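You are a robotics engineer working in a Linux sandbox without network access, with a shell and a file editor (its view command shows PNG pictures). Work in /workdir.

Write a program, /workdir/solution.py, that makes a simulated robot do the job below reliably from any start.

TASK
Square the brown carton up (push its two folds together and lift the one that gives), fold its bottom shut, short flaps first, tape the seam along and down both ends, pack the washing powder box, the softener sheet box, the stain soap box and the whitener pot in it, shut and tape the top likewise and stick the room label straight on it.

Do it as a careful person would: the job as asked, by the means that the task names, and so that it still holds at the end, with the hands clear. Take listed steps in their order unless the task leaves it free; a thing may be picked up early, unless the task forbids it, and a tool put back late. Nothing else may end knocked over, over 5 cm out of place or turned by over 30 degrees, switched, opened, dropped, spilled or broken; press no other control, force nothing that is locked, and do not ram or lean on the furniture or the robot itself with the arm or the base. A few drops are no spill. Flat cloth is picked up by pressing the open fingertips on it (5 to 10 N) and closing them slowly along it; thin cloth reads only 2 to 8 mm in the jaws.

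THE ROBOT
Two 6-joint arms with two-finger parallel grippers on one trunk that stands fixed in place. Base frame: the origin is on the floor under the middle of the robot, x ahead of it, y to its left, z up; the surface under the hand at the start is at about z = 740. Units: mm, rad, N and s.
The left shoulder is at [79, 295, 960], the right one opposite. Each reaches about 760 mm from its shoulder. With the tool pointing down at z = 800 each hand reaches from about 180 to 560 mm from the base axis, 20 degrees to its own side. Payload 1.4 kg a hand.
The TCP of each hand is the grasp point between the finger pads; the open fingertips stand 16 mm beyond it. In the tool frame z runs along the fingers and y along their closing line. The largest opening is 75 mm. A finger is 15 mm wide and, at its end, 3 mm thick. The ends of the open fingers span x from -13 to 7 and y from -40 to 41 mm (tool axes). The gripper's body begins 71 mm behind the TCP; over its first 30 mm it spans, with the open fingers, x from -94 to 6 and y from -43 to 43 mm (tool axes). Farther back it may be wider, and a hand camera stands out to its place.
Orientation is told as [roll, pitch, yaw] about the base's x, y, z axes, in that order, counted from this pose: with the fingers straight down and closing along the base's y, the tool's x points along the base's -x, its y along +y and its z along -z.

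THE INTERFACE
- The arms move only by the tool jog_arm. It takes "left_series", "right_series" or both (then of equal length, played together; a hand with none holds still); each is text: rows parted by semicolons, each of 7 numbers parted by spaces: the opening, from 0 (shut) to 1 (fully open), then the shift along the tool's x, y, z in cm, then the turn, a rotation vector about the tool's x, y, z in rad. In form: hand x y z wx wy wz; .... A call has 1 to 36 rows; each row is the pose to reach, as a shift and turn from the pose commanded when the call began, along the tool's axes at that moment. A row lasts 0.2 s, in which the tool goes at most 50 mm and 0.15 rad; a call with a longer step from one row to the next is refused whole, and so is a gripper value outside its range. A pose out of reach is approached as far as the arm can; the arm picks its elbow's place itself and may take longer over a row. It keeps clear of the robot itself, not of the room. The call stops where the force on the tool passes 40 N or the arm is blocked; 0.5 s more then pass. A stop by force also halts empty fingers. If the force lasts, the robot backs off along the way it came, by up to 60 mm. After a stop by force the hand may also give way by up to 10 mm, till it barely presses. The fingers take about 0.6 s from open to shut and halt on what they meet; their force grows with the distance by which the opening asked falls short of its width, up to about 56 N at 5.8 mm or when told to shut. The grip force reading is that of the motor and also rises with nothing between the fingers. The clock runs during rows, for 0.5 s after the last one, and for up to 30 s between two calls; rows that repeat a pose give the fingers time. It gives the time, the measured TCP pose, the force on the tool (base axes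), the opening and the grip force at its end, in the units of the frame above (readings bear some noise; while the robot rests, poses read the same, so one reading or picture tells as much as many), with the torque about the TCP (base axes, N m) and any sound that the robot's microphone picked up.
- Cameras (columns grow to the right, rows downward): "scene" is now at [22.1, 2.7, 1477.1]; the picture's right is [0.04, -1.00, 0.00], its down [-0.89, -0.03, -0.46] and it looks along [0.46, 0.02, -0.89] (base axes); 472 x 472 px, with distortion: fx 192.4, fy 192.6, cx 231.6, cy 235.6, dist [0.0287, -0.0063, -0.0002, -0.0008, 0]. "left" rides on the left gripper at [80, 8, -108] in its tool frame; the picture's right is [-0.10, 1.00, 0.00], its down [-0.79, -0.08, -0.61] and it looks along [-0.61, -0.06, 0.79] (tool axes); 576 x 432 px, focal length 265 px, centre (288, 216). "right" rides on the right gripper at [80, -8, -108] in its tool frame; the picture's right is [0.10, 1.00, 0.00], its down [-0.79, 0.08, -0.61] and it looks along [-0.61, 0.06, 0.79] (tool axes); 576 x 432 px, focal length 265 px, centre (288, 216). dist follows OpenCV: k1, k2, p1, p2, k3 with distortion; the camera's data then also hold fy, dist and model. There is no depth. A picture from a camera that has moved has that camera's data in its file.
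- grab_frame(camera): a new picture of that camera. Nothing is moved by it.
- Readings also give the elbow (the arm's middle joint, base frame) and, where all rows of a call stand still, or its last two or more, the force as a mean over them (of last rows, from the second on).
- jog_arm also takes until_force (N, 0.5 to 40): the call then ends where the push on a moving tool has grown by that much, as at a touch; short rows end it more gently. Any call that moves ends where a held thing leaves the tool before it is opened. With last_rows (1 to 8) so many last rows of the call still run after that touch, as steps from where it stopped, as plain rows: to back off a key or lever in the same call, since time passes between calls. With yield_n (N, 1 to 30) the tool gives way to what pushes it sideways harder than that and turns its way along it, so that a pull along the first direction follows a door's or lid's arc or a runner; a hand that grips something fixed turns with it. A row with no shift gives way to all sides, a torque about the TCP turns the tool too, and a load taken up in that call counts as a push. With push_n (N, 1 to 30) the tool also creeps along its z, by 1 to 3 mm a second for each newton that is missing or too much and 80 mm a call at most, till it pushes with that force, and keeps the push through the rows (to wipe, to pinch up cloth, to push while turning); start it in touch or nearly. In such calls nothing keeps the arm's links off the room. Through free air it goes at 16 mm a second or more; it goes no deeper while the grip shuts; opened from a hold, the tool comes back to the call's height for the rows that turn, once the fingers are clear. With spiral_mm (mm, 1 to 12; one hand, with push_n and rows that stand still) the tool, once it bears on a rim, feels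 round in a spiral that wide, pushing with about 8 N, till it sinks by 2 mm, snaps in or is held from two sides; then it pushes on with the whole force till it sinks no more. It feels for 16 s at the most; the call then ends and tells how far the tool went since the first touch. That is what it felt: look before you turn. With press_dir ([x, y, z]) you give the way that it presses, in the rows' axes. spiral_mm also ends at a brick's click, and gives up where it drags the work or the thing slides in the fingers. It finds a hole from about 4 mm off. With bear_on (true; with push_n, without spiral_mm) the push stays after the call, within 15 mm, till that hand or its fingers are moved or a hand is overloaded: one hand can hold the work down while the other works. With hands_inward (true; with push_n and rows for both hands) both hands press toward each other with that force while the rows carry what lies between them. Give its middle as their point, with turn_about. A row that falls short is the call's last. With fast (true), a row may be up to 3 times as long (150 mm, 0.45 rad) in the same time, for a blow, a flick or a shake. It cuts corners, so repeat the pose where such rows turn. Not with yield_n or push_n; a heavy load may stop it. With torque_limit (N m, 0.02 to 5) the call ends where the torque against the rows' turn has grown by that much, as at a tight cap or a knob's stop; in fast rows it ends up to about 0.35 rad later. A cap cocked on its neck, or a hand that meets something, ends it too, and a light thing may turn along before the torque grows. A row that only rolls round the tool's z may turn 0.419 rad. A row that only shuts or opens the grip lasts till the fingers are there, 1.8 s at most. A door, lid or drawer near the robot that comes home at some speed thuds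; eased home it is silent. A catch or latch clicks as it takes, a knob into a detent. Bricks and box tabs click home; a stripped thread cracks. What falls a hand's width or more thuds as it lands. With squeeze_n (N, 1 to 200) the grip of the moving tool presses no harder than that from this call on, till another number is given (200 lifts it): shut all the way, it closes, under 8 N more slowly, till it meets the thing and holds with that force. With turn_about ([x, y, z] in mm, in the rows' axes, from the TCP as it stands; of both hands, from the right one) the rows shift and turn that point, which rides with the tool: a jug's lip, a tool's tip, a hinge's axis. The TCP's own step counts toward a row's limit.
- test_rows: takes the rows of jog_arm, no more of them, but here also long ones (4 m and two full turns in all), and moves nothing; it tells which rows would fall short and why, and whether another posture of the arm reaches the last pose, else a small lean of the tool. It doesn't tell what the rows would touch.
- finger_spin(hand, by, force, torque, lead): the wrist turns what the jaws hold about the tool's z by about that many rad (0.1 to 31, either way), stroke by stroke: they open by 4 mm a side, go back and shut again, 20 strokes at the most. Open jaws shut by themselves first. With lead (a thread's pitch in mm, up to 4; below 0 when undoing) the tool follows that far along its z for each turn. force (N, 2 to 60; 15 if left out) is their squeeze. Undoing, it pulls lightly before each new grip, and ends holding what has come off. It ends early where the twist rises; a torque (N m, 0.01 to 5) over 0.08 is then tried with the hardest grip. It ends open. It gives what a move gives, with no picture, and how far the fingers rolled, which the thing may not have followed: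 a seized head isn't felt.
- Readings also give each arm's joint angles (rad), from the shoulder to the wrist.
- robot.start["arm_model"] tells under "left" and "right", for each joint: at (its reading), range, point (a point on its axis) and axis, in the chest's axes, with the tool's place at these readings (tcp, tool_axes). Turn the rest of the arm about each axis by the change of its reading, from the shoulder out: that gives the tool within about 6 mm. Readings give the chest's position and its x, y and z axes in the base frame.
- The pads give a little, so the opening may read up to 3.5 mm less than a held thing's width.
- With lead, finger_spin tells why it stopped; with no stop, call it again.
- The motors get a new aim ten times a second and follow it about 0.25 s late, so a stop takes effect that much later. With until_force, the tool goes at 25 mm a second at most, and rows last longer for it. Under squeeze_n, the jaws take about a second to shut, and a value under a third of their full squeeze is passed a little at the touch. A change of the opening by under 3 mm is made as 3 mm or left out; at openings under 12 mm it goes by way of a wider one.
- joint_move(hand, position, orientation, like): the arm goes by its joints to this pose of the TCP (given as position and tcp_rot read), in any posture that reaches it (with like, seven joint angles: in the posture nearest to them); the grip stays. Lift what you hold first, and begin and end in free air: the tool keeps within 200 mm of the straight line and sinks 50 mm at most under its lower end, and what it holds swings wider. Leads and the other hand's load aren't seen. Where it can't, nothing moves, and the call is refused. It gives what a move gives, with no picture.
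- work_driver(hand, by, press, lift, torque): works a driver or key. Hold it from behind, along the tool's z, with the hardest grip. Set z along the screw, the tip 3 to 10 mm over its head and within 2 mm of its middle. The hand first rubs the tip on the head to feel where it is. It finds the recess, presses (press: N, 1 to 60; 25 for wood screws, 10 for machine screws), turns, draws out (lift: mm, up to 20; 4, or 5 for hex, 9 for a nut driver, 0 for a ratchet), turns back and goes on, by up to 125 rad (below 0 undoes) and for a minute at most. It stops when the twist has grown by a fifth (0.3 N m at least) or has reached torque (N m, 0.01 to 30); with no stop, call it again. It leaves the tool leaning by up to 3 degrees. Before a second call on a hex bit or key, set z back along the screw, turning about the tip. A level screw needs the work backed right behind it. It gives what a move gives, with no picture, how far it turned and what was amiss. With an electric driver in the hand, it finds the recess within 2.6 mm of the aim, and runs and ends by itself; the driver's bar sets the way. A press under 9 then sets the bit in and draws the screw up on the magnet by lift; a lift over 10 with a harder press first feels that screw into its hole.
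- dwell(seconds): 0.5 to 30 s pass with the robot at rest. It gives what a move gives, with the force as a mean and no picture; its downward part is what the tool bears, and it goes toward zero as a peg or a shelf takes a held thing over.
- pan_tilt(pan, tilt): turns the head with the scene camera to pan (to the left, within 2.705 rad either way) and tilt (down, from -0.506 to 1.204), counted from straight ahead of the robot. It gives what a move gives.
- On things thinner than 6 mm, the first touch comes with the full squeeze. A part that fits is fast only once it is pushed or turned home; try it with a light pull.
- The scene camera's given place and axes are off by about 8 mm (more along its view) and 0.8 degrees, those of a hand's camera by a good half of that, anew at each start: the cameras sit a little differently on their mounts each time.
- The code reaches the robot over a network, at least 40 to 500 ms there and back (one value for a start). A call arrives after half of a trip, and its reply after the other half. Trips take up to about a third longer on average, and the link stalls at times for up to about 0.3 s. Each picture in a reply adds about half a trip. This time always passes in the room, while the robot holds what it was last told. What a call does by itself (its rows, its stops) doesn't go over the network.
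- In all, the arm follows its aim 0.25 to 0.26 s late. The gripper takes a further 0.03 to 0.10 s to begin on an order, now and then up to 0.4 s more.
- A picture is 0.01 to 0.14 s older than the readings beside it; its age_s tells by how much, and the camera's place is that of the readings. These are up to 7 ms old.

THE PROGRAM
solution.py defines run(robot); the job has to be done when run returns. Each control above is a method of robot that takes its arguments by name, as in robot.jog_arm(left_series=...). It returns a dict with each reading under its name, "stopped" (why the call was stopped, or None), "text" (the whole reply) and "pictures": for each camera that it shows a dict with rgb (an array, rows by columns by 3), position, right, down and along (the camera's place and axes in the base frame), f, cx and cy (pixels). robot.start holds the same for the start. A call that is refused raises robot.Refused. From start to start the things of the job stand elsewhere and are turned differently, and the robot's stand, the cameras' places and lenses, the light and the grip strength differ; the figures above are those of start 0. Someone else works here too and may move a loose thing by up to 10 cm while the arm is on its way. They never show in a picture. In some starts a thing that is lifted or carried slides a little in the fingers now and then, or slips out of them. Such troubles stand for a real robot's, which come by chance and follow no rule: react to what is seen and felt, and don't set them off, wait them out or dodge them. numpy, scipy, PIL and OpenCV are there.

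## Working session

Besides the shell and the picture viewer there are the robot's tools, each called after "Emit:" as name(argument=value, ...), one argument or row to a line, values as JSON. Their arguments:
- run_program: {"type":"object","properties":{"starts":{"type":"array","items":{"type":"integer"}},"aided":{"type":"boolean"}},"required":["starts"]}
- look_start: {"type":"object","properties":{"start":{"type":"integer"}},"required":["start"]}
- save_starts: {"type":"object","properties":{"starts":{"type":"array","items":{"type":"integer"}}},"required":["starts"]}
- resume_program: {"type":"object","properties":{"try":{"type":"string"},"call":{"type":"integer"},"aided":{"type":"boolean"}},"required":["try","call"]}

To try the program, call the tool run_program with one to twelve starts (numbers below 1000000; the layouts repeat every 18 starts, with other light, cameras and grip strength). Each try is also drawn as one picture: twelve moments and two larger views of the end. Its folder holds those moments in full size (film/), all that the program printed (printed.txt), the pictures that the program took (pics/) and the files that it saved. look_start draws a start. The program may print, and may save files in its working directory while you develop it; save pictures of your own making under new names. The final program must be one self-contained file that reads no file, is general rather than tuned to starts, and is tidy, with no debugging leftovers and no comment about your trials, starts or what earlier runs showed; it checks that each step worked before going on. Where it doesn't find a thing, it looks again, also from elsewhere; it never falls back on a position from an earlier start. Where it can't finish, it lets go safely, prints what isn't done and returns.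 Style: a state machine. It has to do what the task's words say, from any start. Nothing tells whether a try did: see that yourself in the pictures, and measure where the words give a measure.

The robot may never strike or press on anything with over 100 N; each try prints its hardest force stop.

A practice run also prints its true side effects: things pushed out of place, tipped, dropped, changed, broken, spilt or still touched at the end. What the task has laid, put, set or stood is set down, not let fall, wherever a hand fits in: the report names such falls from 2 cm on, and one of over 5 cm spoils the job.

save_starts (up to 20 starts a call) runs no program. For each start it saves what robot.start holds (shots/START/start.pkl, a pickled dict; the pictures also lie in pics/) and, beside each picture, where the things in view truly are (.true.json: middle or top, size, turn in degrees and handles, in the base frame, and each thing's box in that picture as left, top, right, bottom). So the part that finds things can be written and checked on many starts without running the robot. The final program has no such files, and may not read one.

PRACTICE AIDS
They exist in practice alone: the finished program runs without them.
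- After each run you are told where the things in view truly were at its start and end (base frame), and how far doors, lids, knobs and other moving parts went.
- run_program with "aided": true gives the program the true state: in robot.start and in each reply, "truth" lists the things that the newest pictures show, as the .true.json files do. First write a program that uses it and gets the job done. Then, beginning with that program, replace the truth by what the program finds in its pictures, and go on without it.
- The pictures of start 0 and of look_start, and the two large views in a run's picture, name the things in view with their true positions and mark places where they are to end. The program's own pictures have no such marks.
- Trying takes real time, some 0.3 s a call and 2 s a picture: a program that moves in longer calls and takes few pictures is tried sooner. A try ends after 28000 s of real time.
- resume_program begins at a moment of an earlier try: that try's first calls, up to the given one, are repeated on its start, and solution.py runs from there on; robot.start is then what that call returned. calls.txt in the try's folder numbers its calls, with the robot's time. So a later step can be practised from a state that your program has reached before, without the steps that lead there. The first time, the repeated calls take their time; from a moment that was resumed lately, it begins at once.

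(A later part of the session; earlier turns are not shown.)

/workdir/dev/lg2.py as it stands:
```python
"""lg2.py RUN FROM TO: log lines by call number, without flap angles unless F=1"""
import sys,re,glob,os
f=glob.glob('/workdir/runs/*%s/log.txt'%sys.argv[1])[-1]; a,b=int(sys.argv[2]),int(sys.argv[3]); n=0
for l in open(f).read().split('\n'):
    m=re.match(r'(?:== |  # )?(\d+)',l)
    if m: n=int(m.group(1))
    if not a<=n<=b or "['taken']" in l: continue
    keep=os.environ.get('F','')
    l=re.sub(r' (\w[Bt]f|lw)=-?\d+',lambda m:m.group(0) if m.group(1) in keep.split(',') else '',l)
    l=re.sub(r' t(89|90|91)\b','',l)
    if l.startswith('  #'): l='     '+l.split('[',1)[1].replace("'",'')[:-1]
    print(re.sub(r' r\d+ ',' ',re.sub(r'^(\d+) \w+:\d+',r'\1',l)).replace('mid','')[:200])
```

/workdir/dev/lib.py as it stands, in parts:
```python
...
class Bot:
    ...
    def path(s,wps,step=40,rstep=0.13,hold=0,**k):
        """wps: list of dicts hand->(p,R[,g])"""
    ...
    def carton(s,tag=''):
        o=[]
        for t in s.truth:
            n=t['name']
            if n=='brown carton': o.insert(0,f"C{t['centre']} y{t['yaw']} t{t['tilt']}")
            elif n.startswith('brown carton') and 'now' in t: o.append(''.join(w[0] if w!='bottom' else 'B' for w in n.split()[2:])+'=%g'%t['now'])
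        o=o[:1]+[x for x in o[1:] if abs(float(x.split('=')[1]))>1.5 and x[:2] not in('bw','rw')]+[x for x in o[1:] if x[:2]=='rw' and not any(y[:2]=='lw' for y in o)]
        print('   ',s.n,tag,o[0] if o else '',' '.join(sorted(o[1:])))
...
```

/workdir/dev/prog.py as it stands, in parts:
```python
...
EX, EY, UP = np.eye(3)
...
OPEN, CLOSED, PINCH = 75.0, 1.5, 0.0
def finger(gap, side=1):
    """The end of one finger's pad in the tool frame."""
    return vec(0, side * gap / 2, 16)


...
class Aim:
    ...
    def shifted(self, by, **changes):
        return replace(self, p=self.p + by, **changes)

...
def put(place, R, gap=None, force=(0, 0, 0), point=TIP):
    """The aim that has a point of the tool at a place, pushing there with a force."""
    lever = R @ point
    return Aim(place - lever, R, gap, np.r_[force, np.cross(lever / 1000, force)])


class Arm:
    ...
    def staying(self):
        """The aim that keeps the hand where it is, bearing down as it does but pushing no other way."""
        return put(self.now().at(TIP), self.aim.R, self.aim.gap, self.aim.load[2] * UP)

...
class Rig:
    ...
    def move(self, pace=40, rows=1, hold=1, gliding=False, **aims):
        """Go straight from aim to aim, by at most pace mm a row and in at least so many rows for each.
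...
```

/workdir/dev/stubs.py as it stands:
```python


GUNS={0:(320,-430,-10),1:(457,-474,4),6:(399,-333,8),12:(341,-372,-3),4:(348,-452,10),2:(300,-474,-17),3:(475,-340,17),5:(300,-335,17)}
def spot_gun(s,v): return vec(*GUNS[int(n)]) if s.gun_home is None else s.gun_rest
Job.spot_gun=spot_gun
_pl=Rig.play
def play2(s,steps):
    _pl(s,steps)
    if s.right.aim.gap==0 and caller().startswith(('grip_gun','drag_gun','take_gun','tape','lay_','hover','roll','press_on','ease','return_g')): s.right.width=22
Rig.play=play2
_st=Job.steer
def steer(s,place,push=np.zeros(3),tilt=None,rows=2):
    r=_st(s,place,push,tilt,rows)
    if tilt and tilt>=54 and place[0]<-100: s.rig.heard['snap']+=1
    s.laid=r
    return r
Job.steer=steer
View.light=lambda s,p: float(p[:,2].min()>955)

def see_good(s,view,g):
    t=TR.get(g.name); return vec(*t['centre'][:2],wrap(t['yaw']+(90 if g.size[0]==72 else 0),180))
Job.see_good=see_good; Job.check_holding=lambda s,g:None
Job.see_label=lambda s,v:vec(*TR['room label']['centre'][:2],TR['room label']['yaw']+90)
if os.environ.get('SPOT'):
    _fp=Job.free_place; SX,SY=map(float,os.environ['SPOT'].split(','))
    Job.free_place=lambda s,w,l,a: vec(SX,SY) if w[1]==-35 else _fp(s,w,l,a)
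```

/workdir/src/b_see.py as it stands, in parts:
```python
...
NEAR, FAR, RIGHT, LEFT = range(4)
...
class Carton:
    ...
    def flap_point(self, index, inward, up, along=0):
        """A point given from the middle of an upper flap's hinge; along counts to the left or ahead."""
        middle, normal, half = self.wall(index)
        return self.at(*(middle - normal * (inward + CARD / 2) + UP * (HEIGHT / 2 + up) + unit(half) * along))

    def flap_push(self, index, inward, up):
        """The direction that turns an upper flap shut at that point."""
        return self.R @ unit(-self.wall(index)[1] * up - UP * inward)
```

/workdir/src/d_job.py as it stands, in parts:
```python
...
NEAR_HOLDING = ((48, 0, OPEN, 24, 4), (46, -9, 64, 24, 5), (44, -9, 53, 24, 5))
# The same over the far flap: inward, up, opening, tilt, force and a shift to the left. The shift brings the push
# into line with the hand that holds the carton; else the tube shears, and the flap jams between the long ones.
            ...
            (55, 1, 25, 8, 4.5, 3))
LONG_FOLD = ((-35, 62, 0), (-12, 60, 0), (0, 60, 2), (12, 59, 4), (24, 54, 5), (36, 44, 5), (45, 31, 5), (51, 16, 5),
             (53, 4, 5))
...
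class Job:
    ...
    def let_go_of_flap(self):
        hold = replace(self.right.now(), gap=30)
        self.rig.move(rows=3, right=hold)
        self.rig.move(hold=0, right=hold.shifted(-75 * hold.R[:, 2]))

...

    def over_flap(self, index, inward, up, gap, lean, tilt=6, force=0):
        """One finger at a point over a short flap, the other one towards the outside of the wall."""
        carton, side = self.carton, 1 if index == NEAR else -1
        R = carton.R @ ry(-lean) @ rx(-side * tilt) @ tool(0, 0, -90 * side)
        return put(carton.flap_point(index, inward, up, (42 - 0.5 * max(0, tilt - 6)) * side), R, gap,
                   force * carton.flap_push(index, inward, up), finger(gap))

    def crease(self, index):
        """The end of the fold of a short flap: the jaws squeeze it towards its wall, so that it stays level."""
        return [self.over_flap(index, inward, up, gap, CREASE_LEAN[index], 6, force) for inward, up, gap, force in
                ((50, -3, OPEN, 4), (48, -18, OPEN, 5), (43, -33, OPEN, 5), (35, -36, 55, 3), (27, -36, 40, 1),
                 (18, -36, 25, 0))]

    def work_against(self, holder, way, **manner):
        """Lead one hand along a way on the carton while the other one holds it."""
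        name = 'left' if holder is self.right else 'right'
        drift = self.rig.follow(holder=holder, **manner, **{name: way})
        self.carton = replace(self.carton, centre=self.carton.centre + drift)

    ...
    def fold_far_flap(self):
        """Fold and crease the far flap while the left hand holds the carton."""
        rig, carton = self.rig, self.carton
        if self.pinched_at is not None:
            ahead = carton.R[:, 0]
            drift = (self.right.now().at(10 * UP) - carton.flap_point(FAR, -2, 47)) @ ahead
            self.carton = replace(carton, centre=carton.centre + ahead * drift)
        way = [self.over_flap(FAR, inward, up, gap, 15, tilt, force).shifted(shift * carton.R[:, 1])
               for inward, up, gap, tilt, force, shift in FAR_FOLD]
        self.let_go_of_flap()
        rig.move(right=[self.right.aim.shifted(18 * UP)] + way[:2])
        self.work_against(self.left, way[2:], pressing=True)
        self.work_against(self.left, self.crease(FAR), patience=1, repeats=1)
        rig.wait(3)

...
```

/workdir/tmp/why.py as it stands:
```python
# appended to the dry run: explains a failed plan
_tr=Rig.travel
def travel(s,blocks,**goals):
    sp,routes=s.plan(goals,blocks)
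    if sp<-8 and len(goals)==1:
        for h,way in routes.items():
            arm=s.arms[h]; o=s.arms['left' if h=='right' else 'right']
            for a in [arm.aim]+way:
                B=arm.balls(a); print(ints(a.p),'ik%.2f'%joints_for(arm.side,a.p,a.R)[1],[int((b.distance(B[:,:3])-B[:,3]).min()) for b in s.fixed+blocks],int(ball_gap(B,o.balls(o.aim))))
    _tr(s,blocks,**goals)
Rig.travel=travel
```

```bash
cd /workdir && for s in 18 19 20 21 22 23 24 26 27 28 32 33; do echo -n "$s: "; sed -n '/== .* square_up/,/== .* fold_short_flaps/p' runs/122_start$s/log.txt | grep -o "lw=[0-9]*" | tr '\n' ' ' | sed 's/lw=//g'; echo; done; F=lBf,lw,fBf,bBf python dev/lg2.py 127_start21 186 212
```

```text
18: 63 63 63 62 135 135 89 89 88 88 
19: 58 57 57 58 135 135 90 90 88 88 
20: 57 57 57 57 135 135 90 90 88 88 
21: 66 66 66 66 135 135 90 90 88 88 
22: 66 66 66 66 135 135 91 91 89 89 
23: 58 58 58 59 135 135 90 90 88 88 
24: 59 58 58 59 135 135 89 89 88 88 
26: 65 65 65 65 135 135 90 90 89 88 
27: 64 64 64 63 135 135 90 90 88 88 
28: 57 57 57 57 135 135 89 89 88 88 
32: 63 63 63 63 135 135 90 90 89 89 
33: 67 67 67 66 135 135 90 90 88 88 
186 r[507,-7,953] e[5,0,0] w3 F9 l[294,7,869] e[-8,3,-10] w25 F6 (397,-34,869) y-179 t88 lw=86
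187 l[292,8,863] e[-2,1,-5] w25 F9 r[505,-8,957] e[-2,-1,4] w3 F14 (396,-35,869) y-179 t88 lw=88
188 r[502,-9,953] e[-3,-1,-4] w30 F6 (396,-34,864) y-179 lBf=-3 lw=88
189 r[512,-70,992] e[7,-1,-8] w30 F4 (396,-34,864) y-179 lBf=-3 lw=87
190 r[535,-15,985] e[-1,2,10] w1 F8 (396,-34,864) y-179 lBf=-3 lw=87
191 l[291,9,863] e[-1,0,-1] w25 F7 r[520,-17,968] e[4,-1,-5] w1 F13 (394,-32,865) y-179 lw=86
192 l[292,9,863] e[0,0,-1] w25 F4 r[490,-16,972] e[-2,0,-4] w1 F13 (392,-33,869) y-179 lBf=15 lw=84
193 l[292,9,864] e[0,0,0] w25 F5 r[478,-19,965] e[2,-1,-6] w1 F14 (391,-34,868) y-180 lBf=24 lw=84
194 l[292,9,864] e[0,0,0] w25 F5 r[470,-23,960] e[6,-1,-6] w1 F16 (390,-37,868) y179 lBf=34 lw=84
     stopped in row 2 (left hand): the held thing left the tool; the commanded pose is now the measured one
196 l[289,9,864] e[-3,0,0] w25 F3 r[454,-40,946] e[2,-7,-11] w1 F13 (385,-47,867) y174 lBf=51 lw=85
     stopped in row 2 (left hand): the held thing left the tool; the commanded pose is now the measured one
198 l[286,12,863] e[-6,3,-1] w25 F7 r[445,-51,936] e[4,-7,-9] w1 F8 (378,-53,864) y169 lBf=60 lw=86
199 l[286,12,863] e[-6,3,-1] w25 F6 r[443,-51,931] e[7,5,0] w1 F5 (378,-53,864) y169 lBf=64 lw=86
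     stopped in row 2 (left hand): the held thing left the tool; the commanded pose is now the measured one
201 l[288,10,863] e[-4,1,-1] w25 F8 r[446,-69,918] e[-3,6,-4] w25 F5 (381,-62,864) y166 lBf=84 lw=92
202 l[292,6,863] e[4,-5,0] w25 F8 r[477,-80,922] e[-8,4,-1] w75 F11 (385,-66,864) y165 lBf=85 lw=92
203 l[292,6,863] e[4,-4,0] w25 F7 r[481,-83,921] e[-13,6,1] w75 F12 (386,-66,864) y165 lBf=85 lw=92
204 l[292,6,863] e[4,-5,0] w25 F7 r[485,-83,909] e[-16,7,6] w75 F11 (386,-66,864) y166 lBf=97 lw=92
205 l[292,6,863] e[4,-5,0] w25 F7 r[486,-83,905] e[-18,8,6] w75 F11 (386,-66,864) y166 lBf=102 lw=92
     stopped in row 1 (left hand): the held thing left the tool; the commanded pose is now the measured one
207 l[292,4,864] e[4,-7,1] w25 F9 r[494,-79,898] e[-18,13,15] w75 F18 (391,-65,864) y168 fBf=-3 lBf=111 lw=92
208 l[292,3,864] e[4,-8,1] w25 F9 r[497,-79,895] e[-17,18,19] w75 F13 (391,-65,864) y169 fBf=-3 lBf=114 lw=92
209 l[295,-2,865] e[7,-12,2] w25 F8 r[495,-78,892] e[-18,24,26] w56 F15 (396,-65,864) y171 lBf=118 lw=92
210 l[299,-6,868] e[11,-16,5] w25 F9 r[503,-82,886] e[-12,30,26] w55 F13 (402,-70,864) y173 lBf=127 lw=93
211 l[301,-7,868] e[13,-18,5] w24 F9 r[506,-85,880] e[-11,37,24] w40 F15 (406,-75,864) y175 lBf=136 lw=93
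212 l[301,-7,868] e[13,-18,5] w25 F9 r[507,-87,878] e[-9,40,23] w40 F15 (406,-76,864) y174 lBf=139 lw=93
```

```bash
cd /workdir && cat dev/dry2.py | head -120; cat dev/ed.py; cat dev/build.py
```

```text
"""dry2.py start [first step]: geometric dry run; the arms do as told and things are where they are expected"""
import os,sys,pickle,json,glob; os.environ['DRY']='1'; sys.dont_write_bytecode=True; sys.path.insert(0,'/workdir/dev')
import prog; from prog import *
n=sys.argv[1] if len(sys.argv)>1 else '0'
class Fake:
    class Refused(Exception): pass
    def __init__(s): s.start=pickle.load(open(f'/workdir/shots/{n}/start.pkl','rb')); s.t=0
    def __getattr__(s,c):
        def f(**k):
            s.t+=k.get('seconds',.65)+.2*max(k.get(h+'_series','').count(';')+1 for h in ('left','right')); Dev.clock=s.t
            return dict(text='clock',stopped=None,pictures=s.start['pictures'])
        return f
_p=Rig.play
def play(s,steps):
    _p(s,steps)
    for a in s.arms.values(): a.q=joints_for(a.side,a.aim.p,a.aim.R)[0]-a.offset+PLAY*a.way; a.width=a.aim.gap or 2.6
Rig.play=play
rb=Fake(); TR={t['name']:t for f in glob.glob(f'/workdir/shots/{n}/pics/*true.json') for t in json.load(open(f))['things']}
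def see_flat(s,v):
    if s.spot is not None: return vec(400,-60,0)
    c=TR.get('brown carton',dict(centre=[470,-60,0],yaw=-90)); a=c['yaw']+90; return np.r_[(vec(*c['centre'])-75*rz(a)[:,1])[:2],a]
Job.see_flat=see_flat; Job.map_table=lambda s,v:setattr(s.rig,'fixed',[PLATFORM,MAST,Block(vec(550,-60,740)+ry(40)@vec(40,0,160),ry(40),vec(40,270,170))])
prog.fingertips=lambda v:np.zeros((2,2)); prog.best_overlap=lambda s,c:min(c,key=norm)
if os.path.exists('/workdir/dev/stubs.py'): exec(open('/workdir/dev/stubs.py').read())
if os.environ.get('CK'):
    f=glob.glob('/workdir/runs/'+os.environ['CK']+'*.pkl')[0]; _i=Job.__init__
    def init(s,robot):
        _i(s,robot); name,_,state,rg=pickle.load(open(f,'rb')); rg['robot']=robot; s.rig.__dict__.update(rg); s.__dict__.update(state); s.left,s.right=s.rig.left,s.rig.right
        s.get_ready=getattr(s,name)
    Job.__init__=init
if os.environ.get("WHY"): exec(open("/workdir/tmp/why.py").read())
os.chdir("/tmp"); run(rb)
def sub(f,*pairs):
    f='/workdir/src/'+f; s=open(f).read()
    for a,b in pairs:
        assert s.count(a)==1,(f,s.count(a),a)
        s=s.replace(a,b)
    open(f,'w').write(s)
def cut(f,a,b,new):
    f='/workdir/src/'+f; s=open(f).read(); i=s.index(a); j=s.index(b,i) if b else len(s)
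    open(f,'w').write(s[:i]+new+s[j:])
"""build.py [final | STOP_AT] [exp]: writes solution.py"""
import sys,glob
src=''.join(open(f).read() for f in sorted(glob.glob('/workdir/src/[a-y]_*.py')))
args=sys.argv[1:]; exp=open('/workdir/dev/exp.py').read() if 'exp' in args else ''
arg=([a for a in args if a!='exp']+[''])[0]
if arg=='final': out=src+open('/workdir/src/z_run.py').read()
else:
    open('/workdir/dev/prog.py','w').write(src+open('/workdir/dev/harness.py').read().replace('@STOP@',arg)+exp)
    out="import sys\nsys.path.insert(0,'/workdir/dev')\nsys.dont_write_bytecode=True\nimport shutil; shutil.copy('/workdir/dev/prog.py','prog.py')\nfrom prog import run\n"
open('/workdir/solution.py','w').write(out)
```

```bash
cd /workdir && cat dev/harness.py; cat dev/stubs.py
```

```text
# ================================================================ practice harness
import glob, os, pickle, sys, time, traceback
np.set_printoptions(precision=1, suppress=True, linewidth=220)
DRY = bool(os.environ.get('DRY'))
STOP_AT = os.environ.get('STOP_AT') or '@STOP@'
LOG = None
def log(*a):
    print(*a, file=LOG, flush=True)
class Dev:
    loud = not os.environ.get('FROM')
    n = 0; truth = []; pics = 0; job = None; clock = 0; reply = None; step = ''; data = []
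def T(name):
    for t in Dev.truth:
        if t['name'] in (name, 'brown carton ' + name): return t
def carton_text():
    o = []; head = ''
    for t in Dev.truth:
        n = t['name']
        if n.startswith('brown carton ') and 'now' in t:
            k = ''.join(w[0] if w != 'bottom' else 'B' for w in n.split()[2:]); v = t['now']
            if k == 'bw': k, v = 'lw', 180 - v
            if k == 'rw': k = 'lw'
            if abs(v) > 2.5 and not any(x.startswith(k + '=') for x in o): o.append('%s=%d' % (k, v))
    f, b, l, r = T('brown carton'), T('back wall'), T('left wall'), T('right wall')
    if f and b: head = 'mid(%d,%d,%d)' % tuple((vec(*f['centre']) + vec(*b['centre'])) / 2)
    elif l and r: head = 'mid(%d,%d,%d)' % tuple((vec(*l['centre']) + vec(*r['centre'])) / 2)
    else: head = ' '.join('%s(%d,%d,%d)' % (k, *t['centre']) for k, t in zip('FBLR', (f, b, l, r)) if t)
    if f: head += ' y%d t%d' % (f['yaw'], f['tilt'])
    if Dev.job and 'label' in Dev.step:
        o = ['%s%s y%d t%d %s' % (t['name'][:6], ints(vec(*t['centre'])), t['yaw'], t.get('tilt', 0), ints(t.get('foot_top_z', []))) for t in Dev.truth if t['name'] == 'room label']
    return head + ' ' + ' '.join(sorted(o))
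def true_gun(model):
    t = T('red tape gun')
    if not t or 'handles' not in t: return None
    from scipy.optimize import least_squares
    c, h = vec(*t['centre']), vec(*t['handles'][0])
    def f(w):
        R = from_rotvec(w) @ model.R
        return np.r_[c + R @ vec(-93, -17.5, 0) - h, 2 * (np.degrees(np.arccos(np.clip(R[2, 2], -1, 1))) - t['tilt']), w * 3]
    return Aim(c, from_rotvec(least_squares(f, np.zeros(3)).x) @ model.R)
def ints(v): return str(np.round(v).astype(int).tolist()).replace(' ', '')
def pushed(arm, point):
    places, axes, p, R = chain(arm.side, arm.q + arm.offset); now = Aim(p, R)
    tau = STIFFNESS * (joints_for(arm.side, *arm.sent)[0] - arm.q - arm.friction * arm.way) - (axes * np.cross(now.at(arm.weight_at) - places, arm.weight * UP)).sum(1) / 1000
    J = np.cross(axes, now.at(point) - places) / 1000; w = 1 / (STIFFNESS * arm.friction)
    return np.linalg.lstsq(np.vstack([J * w[:, None], np.eye(3) / 10]), np.r_[tau * w, 0, 0, 0], rcond=None)[0]
def gun_text():
    job = Dev.job; arm = job.right; g = arm.now().carry(job.hold); t = true_gun(g); C = job.carton; a = arm.aim.carry(job.hold)
    loc = lambda p: (p - C.centre) @ C.R - LID * UP
    s = 'G%s b%.0f roll%.0f f%s' % (ints(job.roller_now()), np.degrees(np.arctan2(-g.R[2, 0], g.R[2, 1])), -np.degrees(np.arcsin((t or g).R[2, 2])), ints(pushed(arm, job.hold.at(ROLLER)) @ C.R))
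    if t: s += ' true%s' % ints(loc(t.at(ROLLER)))
    return s
def caller():
    for f in traceback.extract_stack()[::-1]:
        if f.name in vars(Job) and f.name not in ('steer',) and not f.name.startswith('_'): return '%s:%d' % (f.name[:9], f.lineno)
    return 'exp'
_call = Rig.call
def call(self, control, **a):
    r = _call(self, control, **a); Dev.n += 1
    if 'truth' in r: Dev.truth = r['truth']
    if 'left_position' in r: Dev.reply = {k: v for k, v in r.items() if k not in ('pictures', 'truth')}; Dev.clock = r.get('clock', 0)
    extra = [l[:140] for l in r['text'].split('\n') if not l.startswith(('stops so far', 'clock', 'left_', 'right_', 'left joints', 'right joints', 'chest', 'head'))]
    if control == 'jog_arm' and not DRY: Dev.pending = True
    Dev.last = control, [h for h in self.arms if h + '_series' in a], extra
    if control != 'jog_arm' and control != 'grab_frame' and not DRY: log(Dev.n, caller(), control, a.get('camera', ''), carton_text() if control == 'dwell' else '')
    elif extra and not DRY: log('  #', Dev.n, extra)
    return r
Rig.call = call
_play = Rig.play
def play(self, steps):
    if DRY: dry_check(self, steps)
    try: _play(self, steps)
    finally:
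        if not DRY:
            for h in steps[0]:
                a = self.arms[h]; Dev.data.append((Dev.n, caller(), h, joints_for(a.side, *a.sent)[0], a.q.copy(), a.way.copy(), a.friction.copy(), a.aim.load.copy(), a.weight, a.force.copy(), len(steps)))
        if not DRY and not caller().startswith(('calibrate', 'park', 'stand_bac')):
            o = []
            for h in steps[0]:
                arm = self.arms[h]; n, a = arm.now(), arm.aim
                o.append('%s%s e%s r%.0f w%.0f F%.0f' % (h[0], np.round(n.at(TIP)).astype(int).tolist(), np.round(n.at(TIP) - a.at(TIP)).astype(int).tolist(), np.degrees(norm(to_rotvec(n.R @ a.R.T))), arm.width, norm(arm.force)))
            if Dev.job.hold is not None and 'right' in steps[0]: o[-1 if list(steps[0])[-1] == 'right' else 0] = gun_text()
            log(Dev.n, caller(), *[x.replace(', ', ',') for x in o], carton_text())
Rig.play = play
def dry_check(rig, steps):
    job = Dev.job; o = []
    for h in steps[0]:
        arm = rig.arms[h]; m = [joints_for(arm.side, s[h].p, s[h].R)[1] for s in steps]; r = [min((b.distance(B[:, :3]) - B[:, 3]).min() for b in rig.fixed) for B in (arm.balls(s[h]) for s in steps)]
        if min(m) < .06: i = int(np.argmin(m)); o.append('%s ik %.2f@%d/%d %s' % (h[0], min(m), i, len(m), np.round(joints_for(arm.side, steps[i][h].p, steps[i][h].R)[0], 2).tolist()))
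        if min(r) < 10:
            a = steps[int(np.argmin(r))][h]; L = arm.link_balls(a)[3:]
            D = np.array([[b.distance(P).min() for P in arm.hand_parts(a)][:6] + [999] * (not len(arm.carried)) + [(b.distance(L[:, :3]) - L[:, 3]).min()] for b in rig.fixed]); i, j = np.unravel_index(D.argmin(), D.shape)
            o.append('%s room %d %s-%s' % (h[0], min(r), 'ffbwcgl'[j], 'PMB'[i]))
        ghost = copy.copy(arm); ghost.carried = arm.carried[:0]; C = [Aim(*ghost.command(s[h]), s[h].gap) for s in steps]
        r = [(PLATFORM.distance(B[:, :3]) - B[:, 3]).min() for B in map(ghost.balls, C)]
        if min(r) < 14: o.append('%s cmd %d' % (h[0], min(r)))
        if job.carton and os.environ.get('BOX'):
            r = [min((b.distance(B[:, :3]) - B[:, 3]).min() for b in job.carton.panels()[6:]) for B in (arm.balls(s[h]) for s in steps)]
            if min(r) < 10: o.append('%s box %d' % (h[0], min(r)))
    cur = {h: a.aim for h, a in rig.arms.items()}
    aa = min(ball_gap(*(rig.arms[h].balls({**cur, **s}[h]) for h in cur)) for s in steps[::2] + steps[-1:])
    if aa < 55: o.append('arms %d' % aa)
    if o and Dev.loud: print('   ', caller(), '; '.join(o))
_snap = Rig.snap
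def snap(self, camera):
    v = _snap(self, camera)
    if not DRY:
        w = copy.copy(v); w.rgb = v.rgb.astype(np.uint8)
        pickle.dump((w, Dev.truth, {h: a.now() for h, a in self.arms.items()}, Dev.job.carton, Dev.job.hold), open('view_%03d_%s.pkl' % (Dev.n, camera), 'wb'))
    return v
Rig.snap = snap
_plan = Rig.plan
def plan(self, goals, blocks):
    r = _plan(self, goals, blocks)
    if r[0] < 0: (print if DRY else log)('    plan', caller(), list(goals), 'spare %.0f' % r[0])
    return r
Rig.plan = plan
_fit = fit_outlines
def fit_outlines(scene, guess, *a, **k):
    if DRY: return Fit(np.array(guess, float), 100, 100)
    f = _fit(scene, guess, *a, **k); Dev.pics += 1; ims = []
    for view, faces, _ in scene(f.x)[:3]:
        im = cv2.resize(view.rgb[..., ::-1].astype(np.uint8), None, fx=2, fy=2, interpolation=cv2.INTER_CUBIC); P = view.project(np.vstack(faces)) * 2 + .5
        for q in faces: cv2.polylines(im, [np.int32((view.project(q) * 2 + .5) * 8)], True, (0, 255, 0), 1, cv2.LINE_AA, 3)
        c = np.clip((P.min(0) + P.max(0)) / 2, 0, im.shape[1::-1]); r = int(np.clip(np.ptp(P, axis=0).max() / 2 + 40, 110, 500))
        ims.append(cv2.resize(cv2.getRectSubPix(im, (2 * r, 2 * r), tuple(map(float, c))), (400, 400), interpolation=cv2.INTER_AREA))
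    cv2.imwrite('fit_%03d_%02d_%s.jpg' % (Dev.n, Dev.pics, caller().split(':')[0]), np.hstack(ims))
    log('   fit', caller(), f.x[:33], f.matched, '/', f.expected, carton_text()); return f
_see = Job.see_carton
def see_carton(self, *a, **k):
    c, f = _see(self, *a, **k)
    if not DRY: log('   seen', c.centre, 'yaw %.1f corner %.1f' % (heading(c.R[:, 1]) - 90, c.corner), ints(c.upper), goods_text() if self.packed else '')
    return c, f
Job.see_carton = see_carton
def goods_text(): return ' '.join('%s%s%s' % (t['name'][:4], ints(vec(*t['centre'])), 'y%dt%d' % (t['yaw'], t.get('tilt', 0))) for t in Dev.truth if t['name'] in [g.name for g in GOODS])
_sg = Job.see_good
def see_good(self, view, good):
    x = _sg(self, view, good); t = T(good.name); log('   good', good.name[:4], x, t and (t['centre'], t['yaw'])); return x
Job.see_good = see_good
def signature(r): return np.r_[r['clock'], r['left_joint angles'], r['right_joint angles']]
def run(robot):
    global LOG
    LOG = open('log.txt', 'w'); job = Dev.job = Job(robot); name = 'get_ready'; Dev.truth = robot.start.get('truth', [])
    if robot.start.get('clock', 0) > 1:
        sig = signature(robot.start); found = []
        for f in glob.glob('/workdir/runs/*/ck_*.sig'):
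            s = np.loadtxt(f); found.append((abs(s - sig)[1:].max() + abs(s - sig)[0] / 100, -os.path.getmtime(f), f))
        d, _, f = min(found); print('resume', f[14:], round(d, 3))
        name, Dev.n, state, rig = pickle.load(open(f[:-4] + '.pkl', 'rb')); rig['robot'] = robot
        job.rig.__dict__.update(rig); state = {k: v for k, v in state.items() if k in vars(job)}; job.__dict__.update(state); [(a.read(robot.start), a.__dict__.setdefault('extra', np.zeros(3)), setattr(a, 'work_point', TIP if a.__dict__.get('work_point') is None else a.work_point)) for a in job.rig.arms.values()]; job.left, job.right = job.rig.left, job.rig.right
        if isinstance(job.rig.heard, list): job.rig.heard = Counter(); name = {'tape_seam': 'tape_far_end'}.get(name, name)
    if isinstance(job.resume, str): job.resume = getattr(job, job.resume)
    step = getattr(job, {'pack': 'pick_good'}.get(name, name)); t0 = time.time(); marks = []
    while step and step.__name__ != STOP_AT:
        Dev.step = step.__name__; Dev.loud |= step.__name__ == os.environ.get('FROM')
        log('==', Dev.n, step.__name__, 'clock %.0f' % Dev.clock); marks.append('%s@%d' % (step.__name__, Dev.n))
        try: step = job.advance(step) if hasattr(job, 'advance') else step()
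        except Trouble as t: print('TROUBLE', Dev.n, step.__name__, t, carton_text()); log('TROUBLE', t); break
        if step and Dev.reply and not DRY:
            f = 'ck_%03d_%s' % (Dev.n, step.__name__); np.savetxt(f + '.sig', signature(Dev.reply))
            pickle.dump((step.__name__, Dev.n, {k: v for k, v in vars(job).items() if k not in ('rig', 'left', 'right', 'brace', 'sightings', 'resume')} | {'resume': job.resume and job.resume.__name__} | {'sightings': job.sightings if len(job.sightings) < 2 else [0, 0]}, {k: v for k, v in vars(job.rig).items() if k != 'robot'}), open(f + '.pkl', 'wb'))
    if not DRY: pickle.dump(Dev.data, open('data.pkl', 'wb'))
    open('marks.txt', 'w').write(' '.join(marks)); print(' '.join(marks if DRY else marks[-2:]), 'end@%d' % Dev.n, 'clock %.0f real %.0f' % (Dev.clock, time.time() - t0), carton_text(), 'TODO %d' % len(job.to_do))


GUNS={0:(320,-430,-10),1:(457,-474,4),6:(399,-333,8),12:(341,-372,-3),4:(348,-452,10),2:(300,-474,-17),3:(475,-340,17),5:(300,-335,17)}
def spot_gun(s,v): return vec(*GUNS[int(n)]) if s.gun_home is None else s.gun_rest
Job.spot_gun=spot_gun
_pl=Rig.play
def play2(s,steps):
    _pl(s,steps)
    if s.right.aim.gap==0 and caller().startswith(('grip_gun','drag_gun','take_gun','tape','lay_','hover','roll','press_on','ease','return_g')): s.right.width=22
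Rig.play=play2
_st=Job.steer
def steer(s,place,push=np.zeros(3),tilt=None,rows=2):
    r=_st(s,place,push,tilt,rows)
    if tilt and tilt>=54 and place[0]<-100: s.rig.heard['snap']+=1
    s.laid=r
    return r
Job.steer=steer
View.light=lambda s,p: float(p[:,2].min()>955)

def see_good(s,view,g):
    t=TR.get(g.name); return vec(*t['centre'][:2],wrap(t['yaw']+(90 if g.size[0]==72 else 0),180))
Job.see_good=see_good; Job.check_holding=lambda s,g:None
Job.see_label=lambda s,v:vec(*TR['room label']['centre'][:2],TR['room label']['yaw']+90)
if os.environ.get('SPOT'):
    _fp=Job.free_place; SX,SY=map(float,os.environ['SPOT'].split(','))
    Job.free_place=lambda s,w,l,a: vec(SX,SY) if w[1]==-35 else _fp(s,w,l,a)
```

```bash
cd /workdir && cat > tmp/e1.py <<'EOF'
import sys; sys.path.insert(0,'dev'); from ed import *
cut('d_job.py',"# The same over the far flap","LONG_FOLD =",'''# The same over the far flap: inward, up, opening, tilt, force and the place along its crease. The push is in line
# with the hand that holds the carton; else the tube shears, and the flap jams between the long ones.
FAR_FOLD = ((-30, 98, 20, 52, 0, 8), (-32, 64, CLOSED, 42, 0, 36), (-12, 62, CLOSED, 40, 0, 40),
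            (8, 61, CLOSED, 38, 3, 40), (25, 57, CLOSED, 36, 4, 40), (38, 50, CLOSED, 36, 4.5, 40),
            (48, 40, CLOSED, 36, 4.5, 40), (55, 27, CLOSED, 36, 4.5, 40), (57, 12, CLOSED, 36, 4.5, 40),
            (55, -2, CLOSED, 36, 4.5, 40))
FAR_CHANGE = ((50, 52, CLOSED, 32, 0, 36), (46, 54, CLOSED, 6, 0, -42), (46, 48, OPEN, 6, 0, -42),
              (50, 24, OPEN, 6, 3, -42))
''')
sub('d_job.py',('''    def over_flap(self, index, inward, up, gap, lean, tilt=6, force=0):''','''    def over_flap(self, index, inward, up, gap, lean, tilt=6, force=0, along=None):'''),
('''        return put(carton.flap_point(index, inward, up, (42 - 0.5 * max(0, tilt - 6)) * side), R, gap,
                   force * carton.flap_push(index, inward, up), finger(gap))''','''        if along is None:
            along = (42 - 0.5 * max(0, tilt - 6)) * side
        return put(carton.flap_point(index, inward, up, along), R, gap, force * carton.flap_push(index, inward, up),
                   finger(gap))'''),
('''        way = [self.over_flap(FAR, inward, up, gap, 15, tilt, force).shifted(shift * carton.R[:, 1])
               for inward, up, gap, tilt, force, shift in FAR_FOLD]
        self.let_go_of_flap()
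        rig.move(right=[self.right.aim.shifted(18 * UP)] + way[:2])
        self.work_against(self.left, way[2:], pressing=True)
        self.work_against(self.left, self.crease(FAR), patience=1, repeats=1)
''','''
        def way(stations):
            return [self.over_flap(FAR, inward, up, gap, 15, *manner) for inward, up, gap, *manner in stations]

        self.let_go_of_flap()
        rig.move(right=[self.right.aim.shifted(18 * UP)] + way(FAR_FOLD[:2]))
        self.work_against(self.left, way(FAR_FOLD[2:]), pressing=True)
        rig.move(pace=30, right=way(FAR_CHANGE[:3]), left=self.left.staying(), hold=0)
        self.work_against(self.left, way(FAR_CHANGE[3:]) + self.crease(FAR), patience=1, repeats=1)
'''))
EOF
python tmp/e1.py && sed -i 's/rig.move(pace=30, right=way(FAR_CHANGE\[:3\]), left=self.left.staying(), hold=0)/rig.move(pace=30, hold=0, right=way(FAR_CHANGE[:3]))/' src/d_job.py && python dev/build.py take_gun && for s in "400,-35" "400,-65" "400,-5"; do BOX=1 SPOT=$s FROM=fold_short_flaps STOP_AT=take_gun python dev/dry2.py 0 | grep -v "^get_ready" | head -20; echo; done; grep -n "def flap_point" -A14 src/b_see.py
```

```text
    plan take_uppe:1352 ['right'] spare -2
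    work_agai:1459 r box 5
    fold_long:1518 l box 2; r box 2
    fold_long:1518 l box 0; r box 0
    fold_long:1518 l box 0; r box 0
    fold_long:1518 l box 0; r box 0
    fold_long:1518 l box 0; r box 0
    fold_long:1518 l box 0; r box 0; arms 42
    fold_long:1518 l box 0; r box 0; arms 30
    fold_long:1518 l box 0; r box 0; arms 26
    leave_lon:1524 l box 0; r box 0; arms 53

    work_agai:1459 r box 5
    fold_long:1518 l box 2; r box 2
    fold_long:1518 l box 0; r box 0
    fold_long:1518 l box 0; r box 0
    fold_long:1518 l box 0; r box 0
    fold_long:1518 l box 0; r box 0
    fold_long:1518 l box 0; r box 0; arms 42
    fold_long:1518 l box 0; r box 0; arms 30
    fold_long:1518 l box 0; r box 0; arms 26
    leave_lon:1524 l box 0; r box 0; arms 53

    work_agai:1459 r box 5
    fold_long:1518 l box 2; r box 2
    fold_long:1518 l box 0; r box 0
    fold_long:1518 l box 0; r box 0
    fold_long:1518 l box 0; r box 0
    fold_long:1518 l box 0; r box 0
    fold_long:1518 l box 0; r box 0; arms 42
    fold_long:1518 l box 0; r box 0; arms 30
    fold_long:1518 l box 0; r box 0; arms 26
    leave_lon:1524 l box 0; r box 0; arms 53

409:    def flap_point(self, index, inward, up, along=0):
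410-        """A point given from the middle of an upper flap's hinge; along counts to the left or ahead."""
411-        middle, normal, half = self.wall(index)
412-        return self.at(*(middle - normal * (inward + CARD / 2) + UP * (HEIGHT / 2 + up) + unit(half) * along))
413-
414-    def flap_push(self, index, inward, up):
415-        """The direction that turns an upper flap shut at that point."""
416-        return self.R @ unit(-self.wall(index)[1] * up - UP * inward)
417-
```

Emit:
resume_program(
  try="122_start18",
  call=151,
  aided=true,
)

```text
start 18: the program ran to its end; ended at 426 s after 59 calls; force stops 0; side effects: none; picture: runs/128_start18/film.png
truly, at the start (base frame, mm): brown carton middle [308.0, -19.0, 742.0], turned -90.0 degrees; washing powder box middle [401.0, 391.0, 760.0], turned 145.0 degrees; brown carton inside top [266.0, -19.0, 818.0], turned -90.0 degrees; softener sheet box middle [352.0, 321.0, 757.0], turned 145.0 degrees; stain soap box middle [335.0, 222.0, 757.0], turned 145.0 degrees; whitener pot middle [264.0, 271.0, 764.0], turned 145.0 degrees; room label middle [550.0, -365.0, 815.0], turned -108.0 degrees; brown carton front bottom flap middle [222.0, -18.0, 742.0], turned to 0.0 degrees (shut 90.0, open 0.0); brown carton left bottom flap middle [226.0, 17.0, 748.0], turned to 0.0 degrees (shut 90.0, open 0.0); brown carton left wall middle [308.0, 16.0, 748.0], turned to 2.0 degrees (shut 90.0, open 0.0); brown carton back bottom flap middle [221.0, -168.0, 751.0], turned to 0.0 degrees (shut 90.0, open 0.0); brown carton back wall middle [307.0, -169.0, 751.0], turned to 178.0 degrees (shut 90.0, open 0.0); goods tray middle [350.0, 319.0, 746.0], turned 145.0 degrees; brown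 carton left top flap middle [391.0, 16.0, 748.0], turned to 0.0 degrees (shut 90.0, open 0.0); brown carton front top flap middle [395.0, -19.0, 742.0], turned to 0.0 degrees (shut 90.0, open 0.0); brown carton back top flap middle [394.0, -169.0, 751.0], turned to 0.0 degrees (shut 90.0, open 0.0)
truly, at the end (base frame, mm): brown carton middle [389.0, 149.0, 876.0], turned 169.0 degrees; washing powder box middle [401.0, 391.0, 760.0], turned 145.0 degrees; brown carton inside top [374.0, 71.0, 912.0], turned 169.0 degrees; softener sheet box middle [352.0, 321.0, 757.0], turned 145.0 degrees; stain soap box middle [335.0, 222.0, 757.0], turned 145.0 degrees; whitener pot middle [264.0, 271.0, 764.0], turned 145.0 degrees; room label middle [550.0, -365.0, 815.0], turned -108.0 degrees; red tape gun middle [317.0, -428.0, 769.0], turned 60.0 degrees; goods tray middle [350.0, 319.0, 746.0], turned 145.0 degrees; brown carton front bottom flap middle [388.0, 142.0, 962.0], turned to 1.0 degrees (shut 90.0, open 0.0); brown carton right wall middle [262.0, 96.0, 870.0], turned to 87.5 degrees (shut 90.0, open 0.0); brown carton right bottom flap middle [298.0, 84.0, 910.0], turned to 95.0 degrees (shut 90.0, open 0.0); brown carton front top flap middle [390.0, 155.0, 790.0], turned to 1.2 degrees (shut 90.0, open 0.0); brown carton right top flap middle [264.0, 103.0, 788.0], turned to 1.1 degrees (shut 90.0, open 0.0); label feeder middle [575.0, -373.0, 777.0], turned -108.0 degrees
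truly, parts that move: brown carton front bottom flap turns from 90 (shut) to 0 (open) degrees: 0 at the start, -1.9 to 2.8 on the way, 1 at the end; brown carton left bottom flap turns from 90 (shut) to 0 (open) degrees: 0 at the start, -2.9 to 88.3 on the way, 43.8 at the end; brown carton left wall turns from 90 (shut) to 0 (open) degrees: 2 at the start, 2 to 90 on the way, 87.5 at the end; brown carton back bottom flap turns from 90 (shut) to 0 (open) degrees: 0 at the start, -2.6 to 6 on the way, 1.2 at the end; brown carton back wall turns from 90 (shut) to 0 (open) degrees: 178 at the start, 90 to 178 on the way, 92.5 at the end; brown carton left top flap turns from 90 (shut) to 0 (open) degrees: 0 at the start, 0 to 0 on the way, 0 at the end; brown carton front top flap turns from 90 (shut) to 0 (open) degrees: 0 at the start, -0.5 to 2.2 on the way, 1.2 at the end; brown carton back top flap turns from 90 (shut) to 0 (open) degrees: 0 at the start, 0 to 0.5 on the way, 0.1 at the end
resume 122_start18/ck_151_fold_short_flaps.sig 0.002
fold_long_flaps: something is in the way of a hand
back_off@201 give_up@206 end@210 clock 426 real 168 F(389,149,876) R(262,96,870) y169 t95 lw=87 rBf=95 TODO 6
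```

Emit:
resume_program(
  try="122_start21",
  call=171,
  aided=true,
)

```text
start 21: the program ran to its end; ended at 498 s after 65 calls; force stops 0; side effects: none; picture: runs/129_start21/film.png
truly, at the start (base frame, mm): brown carton middle [377.0, -31.0, 742.0], turned -86.0 degrees; washing powder box middle [410.0, 239.0, 760.0], turned 102.0 degrees; brown carton inside top [335.0, -33.0, 818.0], turned -86.0 degrees; softener sheet box middle [327.0, 221.0, 757.0], turned 102.0 degrees; stain soap box middle [247.0, 159.0, 757.0], turned 102.0 degrees; whitener pot middle [229.0, 243.0, 764.0], turned 102.0 degrees; room label middle [620.0, -360.0, 815.0], turned -88.0 degrees; goods tray middle [324.0, 220.0, 746.0], turned 102.0 degrees; brown carton front bottom flap middle [291.0, -36.0, 742.0], turned to 0.0 degrees (shut 90.0, open 0.0); brown carton left bottom flap middle [293.0, -1.0, 748.0], turned to 0.0 degrees (shut 90.0, open 0.0); brown carton left wall middle [375.0, 4.0, 748.0], turned to 2.0 degrees (shut 90.0, open 0.0); brown carton back bottom flap middle [300.0, -186.0, 751.0], turned to 0.0 degrees (shut 90.0, open 0.0); brown carton back wall middle [386.0, -180.0, 751.0], turned to 178.0 degrees (shut 90.0, open 0.0); brown carton front top flap middle [463.0, -25.0, 742.0], turned to 0.0 degrees (shut 90.0, open 0.0); brown carton left top flap middle [457.0, 9.0, 748.0], turned to 0.0 degrees (shut 90.0, open 0.0); brown carton back top flap middle [473.0, -175.0, 751.0], turned to 0.0 degrees (shut 90.0, open 0.0)
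truly, at the end (base frame, mm): brown carton middle [385.0, 42.0, 864.0], turned 178.0 degrees; washing powder box middle [405.0, 248.0, 760.0], turned 98.0 degrees; brown carton inside top [383.0, -35.0, 906.0], turned 178.0 degrees; softener sheet box middle [321.0, 236.0, 757.0], turned 98.0 degrees; stain soap box middle [237.0, 180.0, 757.0], turned 98.0 degrees; whitener pot middle [225.0, 265.0, 764.0], turned 98.0 degrees; room label middle [620.0, -360.0, 815.0], turned -88.0 degrees; red tape gun middle [395.0, -429.0, 769.0], turned 65.0 degrees; goods tray middle [318.0, 237.0, 746.0], turned 98.0 degrees; brown carton back wall middle [373.0, -112.0, 864.0], turned to 92.7 degrees (shut 90.0, open 0.0); brown carton front bottom flap middle [384.0, 11.0, 935.0], turned to 52.8 degrees (shut 90.0, open 0.0); brown carton back bottom flap middle [374.0, -82.0, 936.0], turned to 52.1 degrees (shut 90.0, open 0.0); brown carton front top flap middle [385.0, 41.0, 778.0], turned to 1.0 degrees (shut 90.0, open 0.0); brown carton back top flap middle [373.0, -111.0, 778.0], turned to 0.3 degrees (shut 90.0, open 0.0); brown carton right bottom flap middle [304.0, -34.0, 898.0], turned to 104.8 degrees (shut 90.0, open 0.0); brown carton right wall middle [268.0, -31.0, 864.0], turned to 87.3 degrees (shut 90.0, open 0.0)
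truly, parts that move: brown carton front bottom flap turns from 90 (shut) to 0 (open) degrees: 0 at the start, -4.2 to 91.7 on the way, 52.8 at the end; brown carton left bottom flap turns from 90 (shut) to 0 (open) degrees: 0 at the start, -144.6 to 55.9 on the way, -85.7 at the end; brown carton left wall turns from 90 (shut) to 0 (open) degrees: 2 at the start, 2 to 93.5 on the way, 87.3 at the end; brown carton back bottom flap turns from 90 (shut) to 0 (open) degrees: 0 at the start, -1.5 to 90.7 on the way, 52.1 at the end; brown carton back wall turns from 90 (shut) to 0 (open) degrees: 178 at the start, 86.5 to 178 on the way, 92.7 at the end; brown carton front top flap turns from 90 (shut) to 0 (open) degrees: 0 at the start, 0 to 2.6 on the way, 1 at the end; brown carton left top flap turns from 90 (shut) to 0 (open) degrees: 0 at the start, 0 to 0.2 on the way, 0.2 at the end; brown carton back top flap turns from 90 (shut) to 0 (open) degrees: 0 at the start, -0.1 to 0.3 on the way, 0.3 at the end
resume 122_start21/ck_171_fold_short_flaps.sig 0.01
fold_short_flaps@171 fold_long_flaps@222 end@236 clock 497 real 186 mid(379,-35,864) y178 t90 bBf=52 fBf=52 lw=87 rBf=104 TODO 5
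```

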